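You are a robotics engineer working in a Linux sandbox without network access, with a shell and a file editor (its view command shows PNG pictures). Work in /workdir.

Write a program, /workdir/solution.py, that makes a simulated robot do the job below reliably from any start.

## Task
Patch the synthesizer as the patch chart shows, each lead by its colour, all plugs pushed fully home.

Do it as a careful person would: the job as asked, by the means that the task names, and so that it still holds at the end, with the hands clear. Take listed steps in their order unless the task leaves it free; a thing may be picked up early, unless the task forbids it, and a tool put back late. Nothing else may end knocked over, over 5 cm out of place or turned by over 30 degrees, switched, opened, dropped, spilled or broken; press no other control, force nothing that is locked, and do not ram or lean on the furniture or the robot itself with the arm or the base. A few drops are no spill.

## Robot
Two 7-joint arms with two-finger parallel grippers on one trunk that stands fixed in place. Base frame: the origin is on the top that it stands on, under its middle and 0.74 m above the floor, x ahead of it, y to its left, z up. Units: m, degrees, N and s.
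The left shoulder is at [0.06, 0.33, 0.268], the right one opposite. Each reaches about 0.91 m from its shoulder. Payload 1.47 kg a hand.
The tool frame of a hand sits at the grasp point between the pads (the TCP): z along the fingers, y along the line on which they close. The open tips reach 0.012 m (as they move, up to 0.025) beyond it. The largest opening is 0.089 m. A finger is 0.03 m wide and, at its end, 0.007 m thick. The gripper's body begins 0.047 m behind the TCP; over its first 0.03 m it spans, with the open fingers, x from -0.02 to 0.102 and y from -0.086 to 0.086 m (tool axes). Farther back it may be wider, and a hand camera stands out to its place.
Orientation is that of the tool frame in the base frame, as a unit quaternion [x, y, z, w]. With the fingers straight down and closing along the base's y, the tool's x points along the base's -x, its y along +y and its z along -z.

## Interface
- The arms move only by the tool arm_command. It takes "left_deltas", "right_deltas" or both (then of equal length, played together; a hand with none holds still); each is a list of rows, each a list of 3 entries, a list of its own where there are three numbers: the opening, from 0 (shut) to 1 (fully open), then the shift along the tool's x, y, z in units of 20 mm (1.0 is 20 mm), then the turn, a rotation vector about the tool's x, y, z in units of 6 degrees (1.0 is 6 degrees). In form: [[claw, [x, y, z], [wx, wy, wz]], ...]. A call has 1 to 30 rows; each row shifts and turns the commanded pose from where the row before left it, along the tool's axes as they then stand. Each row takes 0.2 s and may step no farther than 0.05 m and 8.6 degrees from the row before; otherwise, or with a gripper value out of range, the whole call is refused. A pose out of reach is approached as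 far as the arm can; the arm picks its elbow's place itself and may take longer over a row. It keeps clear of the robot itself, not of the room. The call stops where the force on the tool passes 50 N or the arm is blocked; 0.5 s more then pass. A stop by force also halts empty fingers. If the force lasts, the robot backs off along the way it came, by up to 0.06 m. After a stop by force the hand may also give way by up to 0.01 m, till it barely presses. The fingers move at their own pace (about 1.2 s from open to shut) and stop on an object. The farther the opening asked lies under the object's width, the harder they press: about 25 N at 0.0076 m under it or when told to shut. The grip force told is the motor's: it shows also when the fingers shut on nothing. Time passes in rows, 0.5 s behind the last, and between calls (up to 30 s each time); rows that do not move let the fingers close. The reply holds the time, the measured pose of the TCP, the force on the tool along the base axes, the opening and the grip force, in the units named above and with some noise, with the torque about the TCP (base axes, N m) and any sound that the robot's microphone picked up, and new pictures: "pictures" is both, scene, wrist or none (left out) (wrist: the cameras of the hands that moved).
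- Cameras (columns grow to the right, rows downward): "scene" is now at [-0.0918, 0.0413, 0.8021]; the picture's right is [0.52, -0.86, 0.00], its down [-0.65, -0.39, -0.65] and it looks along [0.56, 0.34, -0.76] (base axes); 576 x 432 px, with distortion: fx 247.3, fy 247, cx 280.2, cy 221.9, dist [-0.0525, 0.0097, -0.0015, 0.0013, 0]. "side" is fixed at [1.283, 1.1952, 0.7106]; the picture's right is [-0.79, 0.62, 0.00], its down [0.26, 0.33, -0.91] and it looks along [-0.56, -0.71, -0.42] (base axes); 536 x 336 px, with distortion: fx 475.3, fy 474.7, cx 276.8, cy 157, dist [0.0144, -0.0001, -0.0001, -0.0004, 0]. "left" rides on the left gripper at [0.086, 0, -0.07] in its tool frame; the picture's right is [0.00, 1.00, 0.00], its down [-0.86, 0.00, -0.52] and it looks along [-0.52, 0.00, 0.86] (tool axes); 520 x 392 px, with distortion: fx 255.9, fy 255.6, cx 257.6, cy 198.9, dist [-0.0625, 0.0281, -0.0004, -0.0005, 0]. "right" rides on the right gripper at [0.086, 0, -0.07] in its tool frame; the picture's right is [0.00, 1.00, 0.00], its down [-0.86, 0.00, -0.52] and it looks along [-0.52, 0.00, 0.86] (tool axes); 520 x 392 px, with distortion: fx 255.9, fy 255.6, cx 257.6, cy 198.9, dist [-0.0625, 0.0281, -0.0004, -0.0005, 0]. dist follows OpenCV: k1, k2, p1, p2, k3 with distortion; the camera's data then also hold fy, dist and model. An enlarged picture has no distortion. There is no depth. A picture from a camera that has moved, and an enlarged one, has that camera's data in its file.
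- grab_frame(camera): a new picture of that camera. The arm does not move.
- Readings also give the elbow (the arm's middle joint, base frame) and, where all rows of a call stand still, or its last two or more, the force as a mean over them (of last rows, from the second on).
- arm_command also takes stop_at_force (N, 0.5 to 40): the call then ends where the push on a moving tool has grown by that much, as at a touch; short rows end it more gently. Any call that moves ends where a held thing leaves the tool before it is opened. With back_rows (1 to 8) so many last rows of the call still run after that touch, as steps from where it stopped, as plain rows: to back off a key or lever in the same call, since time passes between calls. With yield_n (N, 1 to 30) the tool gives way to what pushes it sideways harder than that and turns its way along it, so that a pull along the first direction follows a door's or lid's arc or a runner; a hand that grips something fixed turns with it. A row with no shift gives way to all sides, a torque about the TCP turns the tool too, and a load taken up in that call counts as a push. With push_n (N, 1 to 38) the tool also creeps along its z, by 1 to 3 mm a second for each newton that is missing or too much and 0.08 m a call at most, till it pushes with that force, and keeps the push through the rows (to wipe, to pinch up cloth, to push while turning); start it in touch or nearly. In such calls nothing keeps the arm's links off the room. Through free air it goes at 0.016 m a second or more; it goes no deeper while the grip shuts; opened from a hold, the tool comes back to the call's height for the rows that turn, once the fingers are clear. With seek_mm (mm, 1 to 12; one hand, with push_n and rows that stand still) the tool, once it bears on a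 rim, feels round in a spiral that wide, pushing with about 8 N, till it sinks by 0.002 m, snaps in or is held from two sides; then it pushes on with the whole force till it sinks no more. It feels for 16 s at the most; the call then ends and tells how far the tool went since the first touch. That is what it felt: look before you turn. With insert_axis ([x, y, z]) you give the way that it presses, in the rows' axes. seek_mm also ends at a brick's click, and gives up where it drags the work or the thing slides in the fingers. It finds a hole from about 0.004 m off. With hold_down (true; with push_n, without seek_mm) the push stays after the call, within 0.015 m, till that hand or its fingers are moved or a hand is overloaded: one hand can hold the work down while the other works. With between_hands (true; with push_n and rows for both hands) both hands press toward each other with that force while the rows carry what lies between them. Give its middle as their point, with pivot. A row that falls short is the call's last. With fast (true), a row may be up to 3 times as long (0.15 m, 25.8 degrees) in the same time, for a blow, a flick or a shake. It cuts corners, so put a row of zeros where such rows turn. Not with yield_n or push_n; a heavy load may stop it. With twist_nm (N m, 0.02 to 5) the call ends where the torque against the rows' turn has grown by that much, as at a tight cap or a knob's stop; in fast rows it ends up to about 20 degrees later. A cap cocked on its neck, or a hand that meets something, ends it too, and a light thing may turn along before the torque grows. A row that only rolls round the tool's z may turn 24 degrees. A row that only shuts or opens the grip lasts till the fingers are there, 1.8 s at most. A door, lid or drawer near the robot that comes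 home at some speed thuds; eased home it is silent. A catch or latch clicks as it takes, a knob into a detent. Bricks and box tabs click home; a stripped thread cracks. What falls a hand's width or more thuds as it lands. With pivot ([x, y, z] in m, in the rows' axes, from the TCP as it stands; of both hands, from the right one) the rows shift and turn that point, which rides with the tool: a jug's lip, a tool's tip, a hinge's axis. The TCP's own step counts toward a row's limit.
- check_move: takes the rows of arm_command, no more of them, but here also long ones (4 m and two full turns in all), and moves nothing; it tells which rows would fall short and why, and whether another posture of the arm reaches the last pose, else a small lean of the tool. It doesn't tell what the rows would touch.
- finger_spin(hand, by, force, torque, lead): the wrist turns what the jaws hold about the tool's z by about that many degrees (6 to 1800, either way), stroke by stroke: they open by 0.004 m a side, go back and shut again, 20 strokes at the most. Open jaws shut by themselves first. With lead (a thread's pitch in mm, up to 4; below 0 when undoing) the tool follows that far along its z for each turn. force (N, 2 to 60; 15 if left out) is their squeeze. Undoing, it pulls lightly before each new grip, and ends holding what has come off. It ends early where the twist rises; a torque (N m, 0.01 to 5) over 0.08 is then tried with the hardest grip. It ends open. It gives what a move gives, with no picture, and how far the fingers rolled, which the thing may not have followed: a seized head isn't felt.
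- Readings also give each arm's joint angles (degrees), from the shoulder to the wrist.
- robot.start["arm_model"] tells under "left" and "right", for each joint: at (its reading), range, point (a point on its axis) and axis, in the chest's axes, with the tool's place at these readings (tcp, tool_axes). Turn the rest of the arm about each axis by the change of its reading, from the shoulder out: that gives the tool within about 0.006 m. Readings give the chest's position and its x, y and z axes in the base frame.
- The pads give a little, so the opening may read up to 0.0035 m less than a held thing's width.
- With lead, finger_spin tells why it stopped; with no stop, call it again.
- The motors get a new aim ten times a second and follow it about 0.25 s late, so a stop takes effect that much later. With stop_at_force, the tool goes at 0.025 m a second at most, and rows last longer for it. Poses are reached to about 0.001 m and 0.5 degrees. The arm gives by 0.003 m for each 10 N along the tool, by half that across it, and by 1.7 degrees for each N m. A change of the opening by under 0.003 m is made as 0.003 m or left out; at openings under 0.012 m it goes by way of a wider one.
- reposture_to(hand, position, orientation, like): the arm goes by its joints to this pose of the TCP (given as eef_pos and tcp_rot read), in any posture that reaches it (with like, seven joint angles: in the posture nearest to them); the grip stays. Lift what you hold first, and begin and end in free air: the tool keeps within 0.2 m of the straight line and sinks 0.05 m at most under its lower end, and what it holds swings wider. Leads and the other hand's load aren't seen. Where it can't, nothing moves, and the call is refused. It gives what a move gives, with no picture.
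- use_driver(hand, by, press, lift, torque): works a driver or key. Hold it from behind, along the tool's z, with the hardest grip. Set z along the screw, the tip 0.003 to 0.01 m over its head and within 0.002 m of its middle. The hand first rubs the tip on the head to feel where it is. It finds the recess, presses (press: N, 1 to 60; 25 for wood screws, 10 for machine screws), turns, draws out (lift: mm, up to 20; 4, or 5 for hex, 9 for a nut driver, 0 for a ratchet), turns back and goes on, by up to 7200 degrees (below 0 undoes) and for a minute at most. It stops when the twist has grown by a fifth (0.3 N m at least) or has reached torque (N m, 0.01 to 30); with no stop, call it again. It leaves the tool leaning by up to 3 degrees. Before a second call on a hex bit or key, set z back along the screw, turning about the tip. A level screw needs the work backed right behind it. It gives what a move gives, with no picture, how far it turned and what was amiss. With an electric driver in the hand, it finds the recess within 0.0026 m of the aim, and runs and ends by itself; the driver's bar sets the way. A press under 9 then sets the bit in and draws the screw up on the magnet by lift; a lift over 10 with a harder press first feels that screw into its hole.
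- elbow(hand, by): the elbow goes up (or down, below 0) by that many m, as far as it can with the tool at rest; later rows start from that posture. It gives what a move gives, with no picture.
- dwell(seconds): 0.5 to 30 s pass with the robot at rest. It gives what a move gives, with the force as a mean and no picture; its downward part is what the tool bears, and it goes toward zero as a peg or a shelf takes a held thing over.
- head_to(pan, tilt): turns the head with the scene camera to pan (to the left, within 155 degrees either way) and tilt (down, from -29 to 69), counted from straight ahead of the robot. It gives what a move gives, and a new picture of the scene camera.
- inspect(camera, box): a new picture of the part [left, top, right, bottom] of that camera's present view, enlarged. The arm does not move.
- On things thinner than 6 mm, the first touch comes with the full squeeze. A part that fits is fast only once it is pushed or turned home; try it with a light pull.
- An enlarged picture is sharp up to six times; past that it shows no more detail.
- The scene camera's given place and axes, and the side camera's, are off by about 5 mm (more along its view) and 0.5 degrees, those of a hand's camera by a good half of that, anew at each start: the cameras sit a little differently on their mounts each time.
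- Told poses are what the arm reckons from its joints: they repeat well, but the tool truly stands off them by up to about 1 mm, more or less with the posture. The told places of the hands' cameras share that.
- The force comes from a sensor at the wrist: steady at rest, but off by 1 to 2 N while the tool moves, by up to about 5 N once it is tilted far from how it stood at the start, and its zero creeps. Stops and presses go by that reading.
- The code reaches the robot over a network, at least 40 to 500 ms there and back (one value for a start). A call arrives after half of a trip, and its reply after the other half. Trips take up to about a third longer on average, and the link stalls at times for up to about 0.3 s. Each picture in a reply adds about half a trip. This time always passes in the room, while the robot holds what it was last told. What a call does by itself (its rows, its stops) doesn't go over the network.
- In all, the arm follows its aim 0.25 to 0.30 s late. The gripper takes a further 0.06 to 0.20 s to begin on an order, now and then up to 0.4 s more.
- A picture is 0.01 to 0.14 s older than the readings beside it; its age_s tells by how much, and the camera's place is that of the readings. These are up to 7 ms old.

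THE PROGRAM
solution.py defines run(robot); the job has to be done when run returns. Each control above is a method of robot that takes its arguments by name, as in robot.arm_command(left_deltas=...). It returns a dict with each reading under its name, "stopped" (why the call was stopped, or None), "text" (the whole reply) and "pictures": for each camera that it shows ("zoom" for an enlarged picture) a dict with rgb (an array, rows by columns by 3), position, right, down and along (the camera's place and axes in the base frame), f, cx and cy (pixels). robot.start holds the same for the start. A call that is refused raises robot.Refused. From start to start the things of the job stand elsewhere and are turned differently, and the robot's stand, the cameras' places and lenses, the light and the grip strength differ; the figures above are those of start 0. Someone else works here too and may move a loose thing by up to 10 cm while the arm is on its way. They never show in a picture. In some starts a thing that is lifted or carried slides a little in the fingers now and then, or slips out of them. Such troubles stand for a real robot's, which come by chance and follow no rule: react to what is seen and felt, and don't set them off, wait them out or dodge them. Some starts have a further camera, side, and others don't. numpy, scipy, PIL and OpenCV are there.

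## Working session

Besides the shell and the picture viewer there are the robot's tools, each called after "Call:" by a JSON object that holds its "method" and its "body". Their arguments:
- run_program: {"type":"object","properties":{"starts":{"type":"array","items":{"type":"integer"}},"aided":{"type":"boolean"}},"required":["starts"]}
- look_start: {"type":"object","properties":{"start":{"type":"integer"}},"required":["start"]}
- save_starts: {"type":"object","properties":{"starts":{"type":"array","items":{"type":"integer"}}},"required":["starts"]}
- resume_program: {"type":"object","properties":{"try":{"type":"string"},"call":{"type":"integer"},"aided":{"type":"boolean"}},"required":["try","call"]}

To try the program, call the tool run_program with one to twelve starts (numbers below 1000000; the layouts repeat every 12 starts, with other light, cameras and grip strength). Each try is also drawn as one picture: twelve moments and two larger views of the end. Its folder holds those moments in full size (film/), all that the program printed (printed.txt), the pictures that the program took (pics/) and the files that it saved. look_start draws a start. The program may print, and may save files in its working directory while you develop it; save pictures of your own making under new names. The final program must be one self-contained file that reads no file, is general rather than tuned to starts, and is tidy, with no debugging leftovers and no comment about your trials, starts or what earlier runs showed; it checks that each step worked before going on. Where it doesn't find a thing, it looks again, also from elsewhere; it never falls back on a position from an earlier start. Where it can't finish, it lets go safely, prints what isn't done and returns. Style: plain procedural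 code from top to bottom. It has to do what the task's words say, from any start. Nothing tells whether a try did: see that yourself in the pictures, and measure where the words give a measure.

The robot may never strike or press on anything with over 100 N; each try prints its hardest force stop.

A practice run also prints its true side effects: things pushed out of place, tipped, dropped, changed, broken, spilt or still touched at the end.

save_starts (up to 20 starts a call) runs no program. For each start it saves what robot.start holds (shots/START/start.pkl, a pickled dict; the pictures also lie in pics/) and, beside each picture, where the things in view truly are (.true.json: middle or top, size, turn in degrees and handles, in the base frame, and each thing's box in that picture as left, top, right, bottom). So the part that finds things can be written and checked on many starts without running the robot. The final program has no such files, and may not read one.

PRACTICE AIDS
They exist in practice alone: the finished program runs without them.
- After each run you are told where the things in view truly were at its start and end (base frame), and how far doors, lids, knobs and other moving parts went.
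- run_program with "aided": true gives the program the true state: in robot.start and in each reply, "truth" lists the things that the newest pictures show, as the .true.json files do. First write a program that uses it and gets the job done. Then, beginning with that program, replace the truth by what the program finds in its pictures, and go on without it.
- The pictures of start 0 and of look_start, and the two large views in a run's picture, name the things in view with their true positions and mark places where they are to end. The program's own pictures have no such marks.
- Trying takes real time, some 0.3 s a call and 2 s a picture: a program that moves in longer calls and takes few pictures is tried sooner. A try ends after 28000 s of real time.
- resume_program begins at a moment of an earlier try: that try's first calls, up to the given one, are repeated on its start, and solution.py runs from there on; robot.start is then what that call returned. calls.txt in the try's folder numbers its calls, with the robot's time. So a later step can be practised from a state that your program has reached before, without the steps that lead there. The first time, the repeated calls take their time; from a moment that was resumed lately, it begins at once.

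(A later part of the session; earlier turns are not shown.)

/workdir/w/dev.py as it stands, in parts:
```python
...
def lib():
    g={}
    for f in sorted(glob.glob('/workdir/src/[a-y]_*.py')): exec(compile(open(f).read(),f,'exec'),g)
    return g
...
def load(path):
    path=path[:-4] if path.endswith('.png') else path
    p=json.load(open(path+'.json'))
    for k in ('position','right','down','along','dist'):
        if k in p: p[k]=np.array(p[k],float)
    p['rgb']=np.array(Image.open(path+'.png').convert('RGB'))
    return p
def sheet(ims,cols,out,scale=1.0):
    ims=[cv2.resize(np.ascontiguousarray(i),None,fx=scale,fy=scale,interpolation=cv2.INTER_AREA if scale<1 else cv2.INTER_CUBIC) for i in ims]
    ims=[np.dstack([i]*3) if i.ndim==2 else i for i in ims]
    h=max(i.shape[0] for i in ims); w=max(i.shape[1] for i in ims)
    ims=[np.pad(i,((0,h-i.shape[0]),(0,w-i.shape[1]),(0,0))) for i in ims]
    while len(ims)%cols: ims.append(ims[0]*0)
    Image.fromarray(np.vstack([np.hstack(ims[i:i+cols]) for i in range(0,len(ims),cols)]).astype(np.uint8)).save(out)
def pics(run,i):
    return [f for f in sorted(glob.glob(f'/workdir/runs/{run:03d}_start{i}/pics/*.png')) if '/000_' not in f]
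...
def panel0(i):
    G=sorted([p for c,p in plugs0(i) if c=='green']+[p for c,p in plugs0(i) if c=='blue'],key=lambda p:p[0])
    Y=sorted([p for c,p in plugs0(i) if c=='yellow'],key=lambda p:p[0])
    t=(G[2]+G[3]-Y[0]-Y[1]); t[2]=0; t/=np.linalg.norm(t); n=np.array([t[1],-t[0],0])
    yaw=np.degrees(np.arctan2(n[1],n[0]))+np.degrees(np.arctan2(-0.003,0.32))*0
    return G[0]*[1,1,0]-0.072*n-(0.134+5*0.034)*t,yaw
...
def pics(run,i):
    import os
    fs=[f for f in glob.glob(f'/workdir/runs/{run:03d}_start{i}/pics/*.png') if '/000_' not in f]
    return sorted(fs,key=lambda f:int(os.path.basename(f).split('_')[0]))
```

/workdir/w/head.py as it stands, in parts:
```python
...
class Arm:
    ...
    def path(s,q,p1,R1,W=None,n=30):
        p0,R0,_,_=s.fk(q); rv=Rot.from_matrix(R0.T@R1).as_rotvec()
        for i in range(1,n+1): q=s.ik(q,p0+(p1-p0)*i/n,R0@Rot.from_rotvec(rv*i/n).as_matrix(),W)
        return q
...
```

Call:
{"method": "run_program", "body": {"starts": [200004,210013,220022,230031,240040,250049,260058,270067,280076,290085,300094,310103]}}

```text
start 200004: the program ran to its end; ended at 1641 s after 1305 calls; force stops 0; side effects: none; picture: runs/037_start200004/film.png
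truly, at the start (base frame, m): red patch lead middle [0.441, 0.655, 0.003]; red patch plug middle [0.497, 0.558, 0.007], turned -8.0 degrees; red patch plug middle [0.464, 0.545, 0.007], turned -150.0 degrees; yellow patch lead middle [0.617, -0.027, 0.015]; yellow patch plug middle [0.638, -0.137, 0.019], turned -7.0 degrees; yellow patch plug middle [0.602, -0.138, 0.019], turned -167.0 degrees; blue patch lead middle [0.612, 0.293, 0.015]; blue patch plug middle [0.632, 0.183, 0.019], turned -14.0 degrees; blue patch plug middle [0.596, 0.182, 0.019], turned -145.0 degrees; green patch lead middle [0.536, 0.292, 0.015]; green patch plug middle [0.557, 0.181, 0.019], turned -13.0 degrees; green patch plug middle [0.521, 0.18, 0.019], turned -160.0 degrees; orange patch plug middle [0.239, 0.475, 0.007], turned 2.0 degrees; purple patch lead middle [0.542, -0.028, 0.015]; purple patch plug middle [0.563, -0.139, 0.019], turned -7.0 degrees; purple patch plug middle [0.527, -0.14, 0.019], turned -167.0 degrees
truly, at the end (base frame, m): red patch lead middle [0.556, -0.068, 0.043]; red patch plug middle [0.458, -0.125, 0.048], turned 91.0 degrees; yellow patch lead middle [0.541, 0.031, 0.032]; yellow patch plug middle [0.457, -0.091, 0.048], turned 93.0 degrees; yellow patch plug middle [0.453, 0.147, 0.048], turned 102.0 degrees; blue patch lead middle [0.564, -0.006, 0.038]; blue patch plug middle [0.456, -0.023, 0.048], turned 92.0 degrees; blue patch plug middle [0.455, 0.011, 0.048], turned -89.0 degrees; green patch lead middle [0.562, 0.079, 0.03]; green patch plug middle [0.455, 0.045, 0.048], turned 97.0 degrees; green patch plug middle [0.453, 0.113, 0.048], turned -90.0 degrees; orange patch lead middle [0.559, 0.149, 0.038]; orange patch plug middle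 [0.454, 0.079, 0.048], turned 91.0 degrees; orange patch plug middle [0.451, 0.215, 0.048], turned -89.0 degrees; purple patch lead middle [0.541, 0.209, 0.031]; purple patch plug middle [0.452, 0.181, 0.048], turned 92.0 degrees
Setback: the fingers do not get down to the green plug.
Setback: the fingers do not get down to the green plug.
Setback: the fingers do not get down to the green plug.
Setback: the fingers do not get down to the green plug.
Setback: the fingers do not get down to the green plug.
All leads are patched and every plug is home.

start 210013: the program ran to its end; ended at 1542 s after 1100 calls; force stops 0; side effects: none; picture: runs/037_start210013/film.png
truly, at the start (base frame, m): red patch lead middle [0.369, 0.52, 0.003]; red patch plug middle [0.444, 0.437, 0.007], turned 4.0 degrees; red patch plug middle [0.414, 0.418, 0.007], turned -138.0 degrees; yellow patch lead middle [0.613, -0.108, 0.015]; yellow patch plug middle [0.64, -0.217, 0.019], turned -4.0 degrees; yellow patch plug middle [0.604, -0.219, 0.019], turned -164.0 degrees; blue patch lead middle [0.588, 0.212, 0.015]; blue patch plug middle [0.615, 0.102, 0.019], turned -11.0 degrees; blue patch plug middle [0.579, 0.1, 0.019], turned -142.0 degrees; green patch lead middle [0.513, 0.206, 0.015]; green patch plug middle [0.54, 0.096, 0.019], turned -9.0 degrees; green patch plug middle [0.504, 0.094, 0.019], turned -157.0 degrees; orange patch lead middle [0.187, 0.472, 0.003]; orange patch plug middle [0.236, 0.371, 0.007], turned 8.0 degrees; orange patch plug middle [0.202, 0.361, 0.007], turned -152.0 degrees; purple patch lead middle [0.538, -0.114, 0.015]
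truly, at the end (base frame, m): red patch lead middle [0.564, -0.166, 0.03]; red patch plug middle [0.461, -0.216, 0.048], turned 98.0 degrees; red patch plug middle [0.455, -0.148, 0.048], turned 80.0 degrees; yellow patch lead middle [0.534, -0.056, 0.035]; yellow patch plug middle [0.458, -0.182, 0.048], turned 102.0 degrees; yellow patch plug middle [0.438, 0.055, 0.048], turned -87.0 degrees; blue patch lead middle [0.558, -0.087, 0.028]; blue patch plug middle [0.452, -0.114, 0.048], turned 131.0 degrees; blue patch plug middle [0.45, -0.08, 0.048], turned -119.0 degrees; green patch lead middle [0.551, -0.006, 0.029]; green patch plug middle [0.446, -0.046, 0.048], turned 97.0 degrees; green patch plug middle [0.441, 0.022, 0.048], turned -87.0 degrees; orange patch lead middle [0.543, 0.063, 0.036]; orange patch plug middle [0.444, -0.012, 0.048], turned -87.0 degrees; orange patch plug middle [0.433, 0.123, 0.048], turned -84.0 degrees; purple patch lead middle [0.523, 0.115, 0.033]
All leads are patched and every plug is home.

start 220022: the program ran to its end; ended at 1509 s after 1134 calls; force stops 0; side effects: none; picture: runs/037_start220022/film.png
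truly, at the start (base frame, m): red patch lead middle [0.396, 0.498, 0.003]; red patch plug middle [0.449, 0.399, 0.007], turned -10.0 degrees; red patch plug middle [0.415, 0.387, 0.007], turned -153.0 degrees; yellow patch lead middle [0.61, -0.153, 0.015]; yellow patch plug middle [0.625, -0.264, 0.019], turned -10.0 degrees; yellow patch plug middle [0.589, -0.263, 0.019], turned -170.0 degrees; blue patch lead middle [0.62, 0.168, 0.015]; blue patch plug middle [0.635, 0.056, 0.019], turned -17.0 degrees; blue patch plug middle [0.599, 0.057, 0.019], turned -148.0 degrees; green patch lead middle [0.545, 0.17, 0.015]; green patch plug middle [0.56, 0.058, 0.019], turned -16.0 degrees; green patch plug middle [0.524, 0.059, 0.019], turned -163.0 degrees; orange patch lead middle [0.23, 0.513, 0.003]; orange patch plug middle [0.23, 0.401, 0.007], turned -18.0 degrees; orange patch plug middle [0.195, 0.407, 0.007], turned -177.0 degrees; purple patch lead middle [0.535, -0.15, 0.015]
truly, at the end (base frame, m): red patch lead middle [0.552, -0.195, 0.032]; red patch plug middle [0.446, -0.243, 0.048], turned 89.0 degrees; red patch plug middle [0.448, -0.175, 0.048], turned 86.0 degrees; yellow patch lead middle [0.537, -0.092, 0.034]; yellow patch plug middle [0.447, -0.209, 0.048], turned 92.0 degrees; yellow patch plug middle [0.454, 0.028, 0.048], turned 90.0 degrees; blue patch lead middle [0.555, -0.114, 0.027]; blue patch plug middle [0.449, -0.141, 0.048], turned 92.0 degrees; blue patch plug middle [0.45, -0.107, 0.048], turned 107.0 degrees; green patch lead middle [0.56, -0.045, 0.028]; green patch plug middle [0.451, -0.073, 0.048], turned 90.0 degrees; green patch plug middle [0.453, -0.005, 0.048], turned -93.0 degrees; orange patch lead middle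 [0.56, 0.025, 0.038]; orange patch plug middle [0.453, -0.039, 0.048], turned -91.0 degrees; orange patch plug middle [0.456, 0.096, 0.048], turned -91.0 degrees; purple patch lead middle [0.546, 0.079, 0.033]
All leads are patched and every plug is home.

start 230031: the program ran to its end; ended at 1669 s after 1139 calls; force stops 0; side effects: none; picture: runs/037_start230031/film.png
truly, at the start (base frame, m): red patch lead middle [0.432, 0.657, 0.003]; red patch plug middle [0.475, 0.553, 0.007], turned -16.0 degrees; red patch plug middle [0.44, 0.545, 0.007], turned -158.0 degrees; yellow patch lead middle [0.612, -0.03, 0.015]; yellow patch plug middle [0.624, -0.141, 0.019], turned -11.0 degrees; yellow patch plug middle [0.588, -0.139, 0.019], turned -172.0 degrees; blue patch lead middle [0.63, 0.29, 0.015]; blue patch plug middle [0.642, 0.178, 0.019], turned -18.0 degrees; blue patch plug middle [0.606, 0.18, 0.019], turned -150.0 degrees; green patch lead middle [0.555, 0.294, 0.015]; green patch plug middle [0.567, 0.182, 0.019], turned -17.0 degrees; green patch plug middle [0.531, 0.184, 0.019], turned -164.0 degrees; orange patch lead middle [0.221, 0.636, 0.003]; orange patch plug middle [0.276, 0.538, 0.007], turned 11.0 degrees; orange patch plug middle [0.242, 0.526, 0.007], turned -148.0 degrees; purple patch lead middle [0.537, -0.026, 0.015]
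truly, at the end (base frame, m): red patch lead middle [0.554, -0.078, 0.031]; red patch plug middle [0.445, -0.116, 0.048], turned 88.0 degrees; red patch plug middle [0.449, -0.048, 0.048], turned -89.0 degrees; yellow patch lead middle [0.54, 0.032, 0.035]; yellow patch plug middle [0.447, -0.082, 0.048], turned 90.0 degrees; yellow patch plug middle [0.46, 0.156, 0.048], turned -95.0 degrees; blue patch lead middle [0.56, -0.003, 0.028]; blue patch plug middle [0.451, -0.014, 0.048], turned -96.0 degrees; blue patch plug middle [0.453, 0.02, 0.048], turned 97.0 degrees; green patch lead middle [0.564, 0.075, 0.029]; green patch plug middle [0.455, 0.054, 0.048], turned -98.0 degrees; green patch plug middle [0.458, 0.122, 0.048], turned -95.0 degrees; orange patch lead middle [0.566, 0.149, 0.04]; orange patch plug middle [0.457, 0.088, 0.048], turned -92.0 degrees; orange patch plug middle [0.464, 0.224, 0.048], turned -94.0 degrees; purple patch lead middle [0.561, 0.215, 0.034]
All leads are patched and every plug is home.

start 240040: the program ran to its end; ended at 1465 s after 1145 calls; force stops 0; side effects: none; picture: runs/037_start240040/film.png
truly, at the start (base frame, m): red patch lead middle [0.525, 0.478, 0.003]; red patch plug middle [0.49, 0.372, 0.007], turned -56.0 degrees; red patch plug middle [0.458, 0.388, 0.007], turned 161.0 degrees; yellow patch lead middle [0.614, -0.194, 0.015]; yellow patch plug middle [0.637, -0.304, 0.019], turned -6.0 degrees; yellow patch plug middle [0.601, -0.306, 0.019], turned -166.0 degrees; blue patch lead middle [0.601, 0.126, 0.015]; blue patch plug middle [0.624, 0.016, 0.019], turned -13.0 degrees; blue patch plug middle [0.588, 0.014, 0.019], turned -144.0 degrees; green patch lead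 middle [0.526, 0.123, 0.015]; green patch plug middle [0.549, 0.012, 0.019], turned -12.0 degrees; green patch plug middle [0.513, 0.011, 0.019], turned -159.0 degrees; orange patch lead middle [0.371, 0.464, 0.003]; orange patch plug middle [0.341, 0.356, 0.007], turned -34.0 degrees; orange patch plug middle [0.308, 0.371, 0.007], turned 167.0 degrees; purple patch lead middle [0.539, -0.197, 0.015]
truly, at the end (base frame, m): red patch lead middle [0.561, -0.247, 0.03]; red patch plug middle [0.456, -0.296, 0.048], turned 95.0 degrees; red patch plug middle [0.454, -0.228, 0.048], turned -87.0 degrees; yellow patch lead middle [0.536, -0.139, 0.036]; yellow patch plug middle [0.455, -0.262, 0.048], turned 94.0 degrees; yellow patch plug middle [0.446, -0.024, 0.048], turned 93.0 degrees; blue patch lead middle [0.559, -0.167, 0.029]; blue patch plug middle [0.452, -0.194, 0.048], turned -92.0 degrees; blue patch plug middle [0.451, -0.16, 0.048], turned 96.0 degrees; green patch lead middle [0.556, -0.096, 0.029]; green patch plug middle [0.45, -0.126, 0.048], turned -94.0 degrees; green patch plug middle [0.447, -0.058, 0.048], turned -89.0 degrees; orange patch lead middle [0.552, -0.02, 0.039]; orange patch plug middle [0.448, -0.092, 0.048], turned -87.0 degrees; orange patch plug middle [0.443, 0.044, 0.048], turned -89.0 degrees; purple patch lead middle [0.54, 0.039, 0.033]
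All leads are patched and every plug is home.

start 250049: the program ran to its end; ended at 1325 s after 1147 calls; force stops 0; side effects: none; picture: runs/037_start250049/film.png
truly, at the start (base frame, m): red patch lead middle [0.466, 0.69, 0.003]; red patch plug middle [0.475, 0.578, 0.007], turned -24.0 degrees; red patch plug middle [0.439, 0.581, 0.007], turned -177.0 degrees; yellow patch lead middle [0.595, -0.025, 0.015]; yellow patch plug middle [0.611, -0.137, 0.019], turned -9.0 degrees; yellow patch plug middle [0.575, -0.136, 0.019], turned -170.0 degrees; blue patch lead middle [0.602, 0.295, 0.015]; blue patch plug middle [0.618, 0.183, 0.019], turned -16.0 degrees; blue patch plug middle [0.582, 0.184, 0.019], turned -148.0 degrees; green patch lead middle [0.527, 0.297, 0.015]; green patch plug middle [0.543, 0.185, 0.019], turned -15.0 degrees; green patch plug middle [0.507, 0.186, 0.019], turned -162.0 degrees; orange patch lead middle [0.218, 0.63, 0.003]; orange patch plug middle [0.27, 0.531, 0.007], turned 10.0 degrees; orange patch plug middle [0.236, 0.519, 0.007], turned -149.0 degrees; purple patch lead middle [0.52, -0.024, 0.015]
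truly, at the end (base frame, m): red patch lead middle [0.537, -0.066, 0.034]; red patch plug middle [0.431, -0.117, 0.048], turned 89.0 degrees; red patch plug middle [0.433, -0.049, 0.048], turned -91.0 degrees; yellow patch lead middle [0.521, 0.036, 0.037]; yellow patch plug middle [0.432, -0.083, 0.048], turned 99.0 degrees; yellow patch plug middle [0.437, 0.155, 0.048], turned 91.0 degrees; blue patch lead middle [0.542, 0.002, 0.029]; blue patch plug middle [0.434, -0.015, 0.048], turned -93.0 degrees; blue patch plug middle [0.435, 0.019, 0.048], turned -95.0 degrees; green patch lead middle [0.534, 0.075, 0.035]; green patch plug middle [0.435, 0.053, 0.048], turned 89.0 degrees; green patch plug middle [0.437, 0.121, 0.048], turned -101.0 degrees; orange patch lead middle [0.543, 0.153, 0.038]; orange patch plug middle [0.436, 0.087, 0.048], turned -90.0 degrees; orange patch plug middle [0.439, 0.223, 0.048], turned -93.0 degrees; purple patch lead middle [0.546, 0.213, 0.031]
All leads are patched and every plug is home.

start 260058: the program ran to its end; ended at 1555 s after 1108 calls; force stops 0; side effects: none; picture: runs/037_start260058/film.png
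truly, at the start (base frame, m): red patch lead middle [0.468, 0.65, 0.003]; red patch plug middle [0.501, 0.542, 0.007], turned -21.0 degrees; red patch plug middle [0.465, 0.537, 0.007], turned -164.0 degrees; yellow patch lead middle [0.602, -0.012, 0.015]; yellow patch plug middle [0.621, -0.123, 0.019], turned -8.0 degrees; yellow patch plug middle [0.585, -0.123, 0.019], turned -168.0 degrees; blue patch lead middle [0.599, 0.308, 0.015]; blue patch plug middle [0.618, 0.197, 0.019], turned -15.0 degrees; blue patch plug middle [0.582, 0.197, 0.019], turned -146.0 degrees; green patch lead middle [0.524, 0.307, 0.015]; green patch plug middle [0.543, 0.196, 0.019], turned -13.0 degrees; green patch plug middle [0.508, 0.196, 0.019], turned -161.0 degrees; orange patch lead middle [0.268, 0.627, 0.003]; orange patch plug middle [0.293, 0.517, 0.007], turned -5.0 degrees; orange patch plug middle [0.258, 0.515, 0.007], turned -164.0 degrees; purple patch lead middle [0.527, -0.013, 0.015]
truly, at the end (base frame, m): red patch lead middle [0.547, -0.062, 0.031]; red patch plug middle [0.441, -0.109, 0.048], turned 91.0 degrees; red patch plug middle [0.441, -0.041, 0.048], turned 90.0 degrees; yellow patch lead middle [0.526, 0.045, 0.036]; yellow patch plug middle [0.441, -0.075, 0.048], turned 99.0 degrees; yellow patch plug middle [0.439, 0.163, 0.048], turned -91.0 degrees; blue patch lead middle [0.548, 0.014, 0.029]; blue patch plug middle [0.44, -0.007, 0.048], turned 93.0 degrees; blue patch plug middle [0.44, 0.027, 0.048], turned -93.0 degrees; green patch lead middle [0.547, 0.088, 0.029]; green patch plug middle [0.44, 0.061, 0.048], turned 92.0 degrees; green patch plug middle [0.439, 0.129, 0.048], turned -91.0 degrees; orange patch lead middle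 [0.545, 0.164, 0.036]; orange patch plug middle [0.44, 0.095, 0.048], turned 90.0 degrees; orange patch plug middle [0.439, 0.231, 0.048], turned -91.0 degrees; purple patch lead middle [0.547, 0.225, 0.031]
All leads are patched and every plug is home.

start 270067: the program ran to its end; ended at 1579 s after 1150 calls; force stops 0; side effects: none; picture: runs/037_start270067/film.png
truly, at the start (base frame, m): red patch lead middle [0.416, 0.591, 0.005]; red patch plug middle [0.433, 0.479, 0.007], turned -180.0 degrees; red patch plug middle [0.399, 0.481, 0.007], turned 177.0 degrees; yellow patch lead middle [0.609, -0.14, 0.015]; yellow patch plug middle [0.627, -0.251, 0.019], turned -8.0 degrees; yellow patch plug middle [0.591, -0.251, 0.019], turned -169.0 degrees; blue patch lead middle [0.611, 0.18, 0.015]; blue patch plug middle [0.628, 0.069, 0.019], turned -15.0 degrees; blue patch plug middle [0.592, 0.069, 0.019], turned -147.0 degrees; green patch lead middle [0.536, 0.18, 0.015]; green patch plug middle [0.553, 0.069, 0.019], turned -14.0 degrees; green patch plug middle [0.517, 0.069, 0.019], turned -161.0 degrees; orange patch lead middle [0.369, 0.511, 0.003]; orange patch plug middle [0.349, 0.401, 0.007], turned -32.0 degrees; orange patch plug middle [0.314, 0.412, 0.007], turned -61.0 degrees; purple patch lead middle [0.534, -0.14, 0.015]
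truly, at the end (base frame, m): red patch lead middle [0.55, -0.181, 0.032]; red patch plug middle [0.447, -0.235, 0.048], turned 91.0 degrees; red patch plug middle [0.447, -0.167, 0.048], turned 101.0 degrees; yellow patch lead middle [0.533, -0.083, 0.032]; yellow patch plug middle [0.447, -0.201, 0.048], turned 92.0 degrees; yellow patch plug middle [0.448, 0.037, 0.048], turned 94.0 degrees; blue patch lead middle [0.555, -0.115, 0.026]; blue patch plug middle [0.447, -0.133, 0.048], turned -93.0 degrees; blue patch plug middle [0.448, -0.099, 0.048], turned 92.0 degrees; green patch lead middle [0.542, -0.059, 0.045]; green patch plug middle [0.448, -0.065, 0.048], turned -89.0 degrees; green patch plug middle [0.448, 0.003, 0.048], turned -90.0 degrees; orange patch lead middle [0.555, 0.035, 0.04]; orange patch plug middle [0.448, -0.031, 0.048], turned 89.0 degrees; orange patch plug middle [0.449, 0.105, 0.048], turned -91.0 degrees; purple patch lead middle [0.542, 0.088, 0.034]
All leads are patched and every plug is home.

start 280076: the program ran to its end; ended at 1504 s after 1133 calls; force stops 0; side effects: none; picture: runs/037_start280076/film.png
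truly, at the start (base frame, m): red patch lead middle [0.465, 0.664, 0.003]; red patch plug middle [0.445, 0.554, 0.007], turned -49.0 degrees; red patch plug middle [0.411, 0.566, 0.007], turned 169.0 degrees; yellow patch lead middle [0.593, 0.001, 0.015]; yellow patch plug middle [0.612, -0.11, 0.019], turned -8.0 degrees; yellow patch plug middle [0.576, -0.11, 0.019], turned -168.0 degrees; blue patch lead middle [0.593, 0.321, 0.015]; blue patch plug middle [0.612, 0.21, 0.019], turned -15.0 degrees; blue patch plug middle [0.576, 0.21, 0.019], turned -146.0 degrees; green patch lead middle [0.518, 0.321, 0.015]; green patch plug middle [0.536, 0.21, 0.019], turned -14.0 degrees; green patch plug middle [0.501, 0.21, 0.019], turned -161.0 degrees; orange patch lead middle [0.283, 0.603, 0.003]; orange patch plug middle [0.278, 0.491, 0.007], turned -21.0 degrees; orange patch plug middle [0.243, 0.498, 0.007], turned -180.0 degrees; purple patch lead middle [0.518, 0.001, 0.015]
truly, at the end (base frame, m): red patch lead middle [0.538, -0.045, 0.032]; red patch plug middle [0.432, -0.094, 0.048], turned 91.0 degrees; red patch plug middle [0.432, -0.026, 0.048], turned 89.0 degrees; yellow patch lead middle [0.519, 0.059, 0.037]; yellow patch plug middle [0.433, -0.06, 0.048], turned 93.0 degrees; yellow patch plug middle [0.432, 0.177, 0.048], turned -91.0 degrees; blue patch lead middle [0.54, 0.029, 0.029]; blue patch plug middle [0.432, 0.008, 0.048], turned 92.0 degrees; blue patch plug middle [0.432, 0.042, 0.048], turned -92.0 degrees; green patch lead middle [0.54, 0.104, 0.03]; green patch plug middle [0.432, 0.076, 0.048], turned 94.0 degrees; green patch plug middle [0.432, 0.144, 0.048], turned -91.0 degrees; orange patch lead middle [0.537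, 0.176, 0.036]; orange patch plug middle [0.432, 0.11, 0.048], turned 91.0 degrees; orange patch plug middle [0.432, 0.245, 0.048], turned -91.0 degrees; purple patch lead middle [0.529, 0.239, 0.032]
All leads are patched and every plug is home.

start 290085: the program ran to its end; ended at 1468 s after 1140 calls; force stops 0; side effects: none; picture: runs/037_start290085/film.png
truly, at the start (base frame, m): red patch lead middle [0.483, 0.685, 0.003]; red patch plug middle [0.49, 0.574, 0.007], turned -34.0 degrees; red patch plug middle [0.454, 0.577, 0.007], turned -177.0 degrees; yellow patch lead middle [0.617, -0.014, 0.015]; yellow patch plug middle [0.631, -0.126, 0.019], turned -10.0 degrees; yellow patch plug middle [0.595, -0.124, 0.019], turned -171.0 degrees; blue patch lead middle [0.63, 0.306, 0.015]; blue patch plug middle [0.644, 0.194, 0.019], turned -18.0 degrees; blue patch plug middle [0.608, 0.195, 0.019], turned -149.0 degrees; green patch lead middle [0.555, 0.309, 0.015]; green patch plug middle [0.569, 0.197, 0.019], turned -16.0 degrees; green patch plug middle [0.533, 0.198, 0.019], turned -163.0 degrees; orange patch lead middle [0.25, 0.605, 0.003]; orange patch plug middle [0.261, 0.493, 0.007], turned -12.0 degrees; orange patch plug middle [0.225, 0.495, 0.007], turned -171.0 degrees; purple patch lead middle [0.542, -0.011, 0.015]
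truly, at the end (base frame, m): red patch lead middle [0.56, -0.057, 0.033]; red patch plug middle [0.452, -0.103, 0.048], turned 89.0 degrees; red patch plug middle [0.455, -0.035, 0.048], turned -91.0 degrees; yellow patch lead middle [0.545, 0.045, 0.037]; yellow patch plug middle [0.454, -0.069, 0.048], turned 90.0 degrees; yellow patch plug middle [0.463, 0.169, 0.048], turned -103.0 degrees; blue patch lead middle [0.565, 0.007, 0.028]; blue patch plug middle [0.456, -0.001, 0.048], turned -95.0 degrees; blue patch plug middle [0.458, 0.033, 0.048], turned -97.0 degrees; green patch lead middle [0.551, 0.067, 0.042]; green patch plug middle [0.459, 0.067, 0.048], turned -92.0 degrees; green patch plug middle [0.462, 0.135, 0.048], turned -93.0 degrees; orange patch lead middle [0.553, 0.165, 0.033]; orange patch plug middle [0.466, 0.237, 0.048], turned -93.0 degrees; orange patch plug middle [0.46, 0.101, 0.048], turned -92.0 degrees; purple patch lead middle [0.56, 0.224, 0.032]
All leads are patched and every plug is home.

start 300094: the program ran to its end; ended at 1291 s after 1138 calls; force stops 0; side effects: none; picture: runs/037_start300094/film.png
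truly, at the start (base frame, m): red patch lead middle [0.423, 0.474, 0.003]; red patch plug middle [0.462, 0.369, 0.007], turned -18.0 degrees; red patch plug middle [0.427, 0.362, 0.007], turned -160.0 degrees; yellow patch lead middle [0.621, -0.2, 0.015]; yellow patch plug middle [0.637, -0.311, 0.019], turned -10.0 degrees; yellow patch plug middle [0.601, -0.31, 0.019], turned -170.0 degrees; blue patch lead middle [0.63, 0.121, 0.015]; blue patch plug middle [0.645, 0.009, 0.019], turned -17.0 degrees; blue patch plug middle [0.609, 0.01, 0.019], turned -148.0 degrees; green patch lead middle [0.555, 0.122, 0.015]; green patch plug middle [0.57, 0.011, 0.019], turned -15.0 degrees; green patch plug middle [0.534, 0.012, 0.019], turned -163.0 degrees; orange patch lead middle [0.308, 0.387, 0.003]; orange patch plug middle [0.3, 0.275, 0.007], turned -22.0 degrees; orange patch plug middle [0.265, 0.284, 0.007], turned 179.0 degrees; purple patch lead middle [0.546, -0.198, 0.015]
truly, at the end (base frame, m): red patch lead middle [0.552, -0.256, 0.034]; red patch plug middle [0.457, -0.29, 0.048], turned 88.0 degrees; red patch plug middle [0.459, -0.223, 0.048], turned -91.0 degrees; yellow patch lead middle [0.547, -0.139, 0.035]; yellow patch plug middle [0.458, -0.256, 0.048], turned 92.0 degrees; yellow patch plug middle [0.465, -0.019, 0.048], turned -136.0 degrees; blue patch lead middle [0.568, -0.17, 0.027]; blue patch plug middle [0.46, -0.188, 0.048], turned -129.0 degrees; blue patch plug middle [0.461, -0.154, 0.048], turned -93.0 degrees; green patch lead middle [0.571, -0.091, 0.028]; green patch plug middle [0.462, -0.121, 0.048], turned 95.0 degrees; green patch plug middle [0.464, -0.053, 0.048], turned -95.0 degrees; orange patch lead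 middle [0.57, -0.023, 0.033]; orange patch plug middle [0.463, -0.086, 0.048], turned 90.0 degrees; orange patch plug middle [0.467, 0.049, 0.048], turned -93.0 degrees; purple patch lead middle [0.572, 0.033, 0.031]
All leads are patched and every plug is home.

start 310103: the program ran to its end; ended at 1503 s after 1327 calls; force stops 0; side effects: none; picture: runs/037_start310103/film.png
truly, at the start (base frame, m): red patch lead middle [0.45, 0.545, 0.003]; red patch plug middle [0.467, 0.434, 0.007], turned -29.0 degrees; red patch plug middle [0.431, 0.435, 0.007], turned -172.0 degrees; yellow patch lead middle [0.612, -0.136, 0.015]; yellow patch plug middle [0.63, -0.247, 0.019], turned -8.0 degrees; yellow patch plug middle [0.594, -0.247, 0.019], turned -169.0 degrees; blue patch lead middle [0.613, 0.185, 0.015]; blue patch plug middle [0.631, 0.073, 0.019], turned -15.0 degrees; blue patch plug middle [0.595, 0.073, 0.019], turned -146.0 degrees; green patch lead middle [0.538, 0.185, 0.015]; green patch plug middle [0.556, 0.073, 0.019], turned -14.0 degrees; green patch plug middle [0.52, 0.074, 0.019], turned -161.0 degrees; orange patch lead middle [0.204, 0.523, 0.003]; orange patch plug middle [0.272, 0.433, 0.007], turned 19.0 degrees; orange patch plug middle [0.24, 0.417, 0.007], turned -140.0 degrees; purple patch lead middle [0.537, -0.136, 0.015]
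truly, at the end (base frame, m): red patch lead middle [0.555, -0.18, 0.033]; red patch plug middle [0.45, -0.231, 0.048], turned 91.0 degrees; red patch plug middle [0.45, -0.163, 0.048], turned -71.0 degrees; yellow patch lead middle [0.536, -0.076, 0.034]; yellow patch plug middle [0.451, -0.197, 0.048], turned 92.0 degrees; yellow patch plug middle [0.451, 0.041, 0.048], turned 92.0 degrees; blue patch lead middle [0.558, -0.115, 0.029]; blue patch plug middle [0.45, -0.129, 0.048], turned -93.0 degrees; blue patch plug middle [0.451, -0.095, 0.048], turned -91.0 degrees; green patch lead middle [0.558, -0.033, 0.028]; green patch plug middle [0.451, -0.061, 0.048], turned -107.0 degrees; green patch plug middle [0.451, 0.007, 0.048], turned -91.0 degrees; orange patch lead middle [0.556, 0.04, 0.036]; orange patch plug middle [0.451, -0.027, 0.048], turned -91.0 degrees; orange patch plug middle [0.451, 0.109, 0.048], turned -90.0 degrees; purple patch lead middle [0.545, 0.093, 0.032]
Setback: the fingers do not get down to the green plug.
Setback: the fingers do not get down to the green plug.
Setback: the fingers do not get down to the green plug.
Setback: the fingers do not get down to the green plug.
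Setback: the fingers do not get down to the green plug.
All leads are patched and every plug is home.
```

```bash
cd /workdir && cmp solution.py w/final_v2.py && echo same; ls runs/037_start200004/film; cat > w/t65.py <<'E'
import sys; sys.path.insert(0,'w')
from dev import *
run=int(sys.argv[1])
g=lib(); g['log']=lambda *a: None
S=g['S']
WANT={0:'red',2:'red',6:'orange',10:'orange',1:'yellow',8:'yellow',5:'green',7:'green',3:'blue',4:'blue',9:'purple',11:'purple'}
for d in sorted(glob.glob('runs/%03d_start*'%run)):
    st=int(d.split('start')[1]); P=pics(run,st); S['home']=dict(WANT); S['panel']=panel0(st); out=[]
    for jack in range(12):
        wide,zoom=load(P[-24+2*jack]),load(P[-23+2*jack])
        S['panel']=panel0(st)
        barrel,o=g['on_panel'](jack*0.034,0.0155,0.048),g['level'](S['panel'][1])
        fits=[g['fit_plug']({'colour':WANT[jack],'centre':barrel+m*o,'axis':o},[zoom],(1.0,0.00005,5.0,0.1)) for m in (0,0.007,0.014)]
        p=max(fits,key=lambda p:p['match']); out.append('%5.1f/%.1f'%((p['centre']-barrel)@o*1e3,p['match']))
    print(st,' '.join(out))
E
python3 w/t65.py 37
```

```text
same
00_0s.png
01_62s.png
02_145s.png
03_217s.png
04_384s.png
05_541s.png
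06_703s.png
07_884s.png
08_1107s.png
09_1274s.png
10_1446s.png
11_1641s.png
200004  -2.9/0.6  -3.0/0.8  -3.4/0.6  -2.9/0.7   2.3/1.0   2.3/1.0   2.3/1.0   1.9/1.0   2.9/1.0   2.2/1.0   2.1/1.0   1.9/1.0
210013   4.9/1.0   4.8/1.0   3.6/1.0   3.9/1.0   4.3/1.0   3.2/1.0   3.8/1.0   2.2/1.0   1.8/1.0   2.0/1.0   1.6/1.0   2.0/1.0
220022   2.3/1.0   2.8/1.0   2.1/1.0   2.0/1.0   1.9/1.0   2.0/1.0   2.7/1.0   1.7/1.0  -2.4/0.7  -3.2/0.6  -3.3/0.6  -3.4/0.7
230031  -1.7/0.7  -2.0/0.8  -2.8/0.6  -2.3/0.6   2.0/1.0   2.0/1.0   2.2/1.0   2.1/1.0   1.7/1.0   1.9/1.0   1.6/1.0   1.9/1.0
240040   1.2/1.0   1.0/1.0   0.7/1.0   1.1/1.0   1.0/1.0   1.2/1.0   0.8/1.0   1.2/1.0   1.2/1.0  -3.1/1.0  -3.0/1.0  -3.2/1.0
250049  -0.5/1.0  -1.0/1.0  -1.1/1.0  -0.9/1.0  -1.0/1.0  -1.1/1.0  -1.6/1.0  -0.8/1.0  -1.1/1.0  -1.5/1.0  -1.1/1.0  -0.9/1.0
260058  -0.9/0.7  -0.6/1.0  -1.0/0.9  -0.8/0.8  -1.2/1.0  -0.6/1.0  -1.4/1.0  -0.9/1.0  -1.4/1.0  -0.8/1.0  -1.1/1.0  -0.4/1.0
270067   2.3/1.0   2.4/1.0   2.3/1.0   2.7/1.0   2.7/1.0   2.4/1.0   2.7/1.0   1.1/1.0   1.3/1.0   1.2/1.0   1.5/1.0   1.3/1.0
280076   2.9/1.0   3.6/1.0   2.9/1.0   1.4/1.0   1.4/1.0   1.4/1.0   1.4/1.0   1.6/1.0   1.4/1.0   1.4/1.0   1.2/1.0   1.6/1.0
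290085   3.1/1.0   2.9/1.0   3.1/1.0   2.9/1.0   0.7/1.0   0.5/1.0   0.5/1.0   0.7/1.0   0.6/1.0   0.6/1.0   0.4/1.0   0.5/1.0
300094   0.1/1.0   0.6/1.0   0.3/1.0   0.3/1.0   0.4/1.0   1.4/1.0   0.7/1.0   1.2/1.0   1.0/1.0  -1.6/0.6  -1.1/0.6  -1.7/0.6
310103   1.0/1.0   1.0/1.0   0.5/1.0   0.5/1.0   1.0/1.0   0.6/1.0   0.2/1.0   1.8/1.0   1.3/1.0   1.4/1.0   1.2/1.0   1.4/1.0
```

View /workdir/runs/037_start200004/film.png

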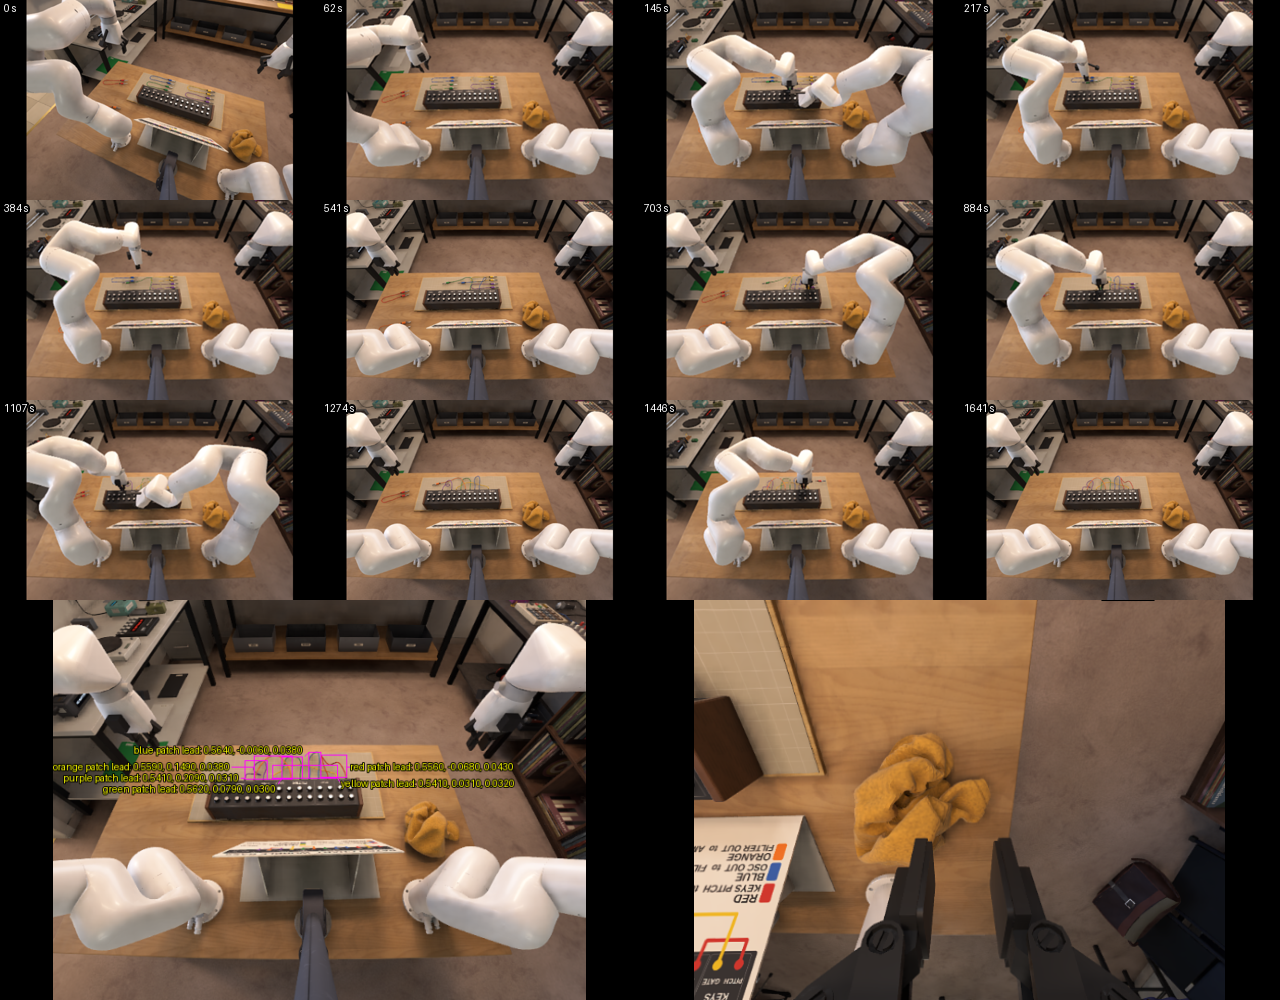

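```bash
cd /workdir && cat > w/t66.py <<'E'
import sys; sys.path.insert(0,'w')
from dev import *
D={200004:"r458,-125 y457,-91 y453,147 b456,-23 b455,11 g455,45 g453,113 o454,79 o451,215 p452,181",
210013:"r461,-216 r455,-148 y458,-182 y438,55 b452,-114 b450,-80 g446,-46 g441,22 o444,-12 o433,123",
220022:"r446,-243 r448,-175 y447,-209 y454,28 b449,-141 b450,-107 g451,-73 g453,-5 o453,-39 o456,96",
230031:"r445,-116 r449,-48 y447,-82 y460,156 b451,-14 b453,20 g455,54 g458,122 o457,88 o464,224",
240040:"r456,-296 r454,-228 y455,-262 y446,-24 b452,-194 b451,-160 g450,-126 g447,-58 o448,-92 o443,44",
250049:"r431,-117 r433,-49 y432,-83 y437,155 b434,-15 b435,19 g435,53 g437,121 o436,87 o439,223",
260058:"r441,-109 r441,-41 y441,-75 y439,163 b440,-7 b440,27 g440,61 g439,129 o440,95 o439,231",
270067:"r447,-235 r447,-167 y447,-201 y448,37 b447,-133 b448,-99 g448,-65 g448,3 o448,-31 o449,105",
280076:"r432,-94 r432,-26 y433,-60 y432,177 b432,8 b432,42 g432,76 g432,144 o432,110 o432,245",
290085:"r452,-103 r455,-35 y454,-69 y463,169 b456,-1 b458,33 g459,67 g462,135 o466,237 o460,101",
300094:"r457,-290 r459,-223 y458,-256 y465,-19 b460,-188 b461,-154 g462,-121 g464,-53 o463,-86 o467,49",
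310103:"r450,-231 r450,-163 y451,-197 y451,41 b450,-129 b451,-95 g451,-61 g451,7 o451,-27 o451,109"}
g=lib()
for st,s in D.items():
    g['S']['panel']=panel0(st); out=[]
    for t in s.split():
        x,y=map(float,t[1:].split(',')); a,o,_=g['from_panel'](np.array([x,y,48.])/1e3)
        out.append((round(a/0.034),t[0],o*1e3-4))
    out.sort(); print(st,' '.join('%s%d'%(c,j+1) for j,c,_ in out),'| proud mm %.1f..%.1f'%(min(o for *_,o in out),max(o for *_,o in out)))
ims=[]
for st in D:
    P=pics(37,st); ims.append(load(P[-4])['rgb'])
sheet(ims,4,'w/a.png',0.7)
E
python3 w/t66.py; python3 - <<'E'
import sys; sys.path.insert(0,'/workdir/w')
from dev import *
for st in (200004,310103):
    P=pics(37,st); print(st,' '.join('%d%s'%(i,f.split('_')[-1][0]) for i,f in enumerate(P[:135])))
E
```

```text
200004 r1 y2 b4 b5 g6 o7 g8 y9 p10 o11 | proud mm -1.3..-0.5
210013 r1 y2 r3 b4 b5 g6 o7 g8 y9 o11 | proud mm -0.8..1.0
220022 r1 y2 r3 b4 b5 g6 o7 g8 y9 o11 | proud mm -1.1..0.1
230031 r1 y2 r3 b4 b5 g6 o7 g8 y9 o11 | proud mm -1.4..-0.5
240040 r1 y2 r3 b4 b5 g6 o7 g8 y9 o11 | proud mm -1.4..-0.4
250049 r1 y2 r3 b4 b5 g6 o7 g8 y9 o11 | proud mm -1.4..-0.3
260058 r1 y2 r3 b4 b5 g6 o7 g8 y9 o11 | proud mm -1.9..-0.7
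270067 r1 y2 r3 b4 b5 g6 o7 g8 y9 o11 | proud mm -1.4..-0.1
280076 r1 y2 r3 b4 b5 g6 o7 g8 y9 o11 | proud mm -0.9..0.2
290085 r1 y2 r3 b4 b5 g6 o7 g8 y9 o11 | proud mm -1.0..-0.1
300094 r1 y2 r3 b4 b5 g6 o7 g8 y9 o11 | proud mm -1.4..0.1
310103 r1 y2 r3 b4 b5 g6 o7 g8 y9 o11 | proud mm -1.4..-0.2
200004 0l 1z 2z 3z 4s 5z 6l 7r 8s 9z 10s 11z 12z 13z 14l 15r 16l 17z 18l 19z 20z 21l 22l 23z 24l 25z 26s 27z 28z 29z 30l 31r 32l 33z 34l 35z 36s 37z 38z 39z 40l 41r 42l 43z 44l 45z 46s 47z 48z 49z 50l 51r 52l 53l 54l 55l 56l 57s 58z 59z 60z 61l 62r 63l 64z 65l 66z 67s 68z 69z 70z 71l 72r 73l 74z 75l 76z 77s 78z 79z 80z 81l 82r 83l 84l 85l 86l 87l 88s 89z 90z 91z 92l 93r 94l 95z 96l 97z 98s 99z 100z 101z 102l 103r 104l 105z 106l 107z 108z 109l 110l 111z 112l 113z 114s 115z 116z 117z 118l 119r 120l 121z 122l 123z 124z 125l 126l 127z 128l 129z 130s 131z 132z 133z 134l
310103 0l 1z 2z 3z 4s 5z 6l 7r 8s 9z 10s 11z 12z 13z 14l 15r 16l 17z 18l 19z 20z 21l 22l 23z 24l 25z 26s 27z 28z 29z 30l 31r 32l 33z 34l 35z 36s 37z 38z 39z 40l 41r 42r 43z 44r 45z 46s 47z 48z 49z 50l 51r 52l 53l 54l 55l 56l 57s 58z 59z 60z 61l 62r 63l 64z 65l 66z 67s 68z 69z 70z 71l 72r 73r 74z 75r 76z 77s 78z 79z 80z 81l 82r 83l 84l 85l 86l 87l 88s 89z 90z 91z 92l 93r 94l 95z 96l 97z 98s 99z 100z 101z 102l 103r 104l 105z 106l 107z 108z 109l 110l 111z 112l 113z 114s 115z 116z 117z 118l 119r 120l 121z 122l 123z 124z 125l 126l 127z 128l 129z 130s 131z 132z 133z 134l
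```

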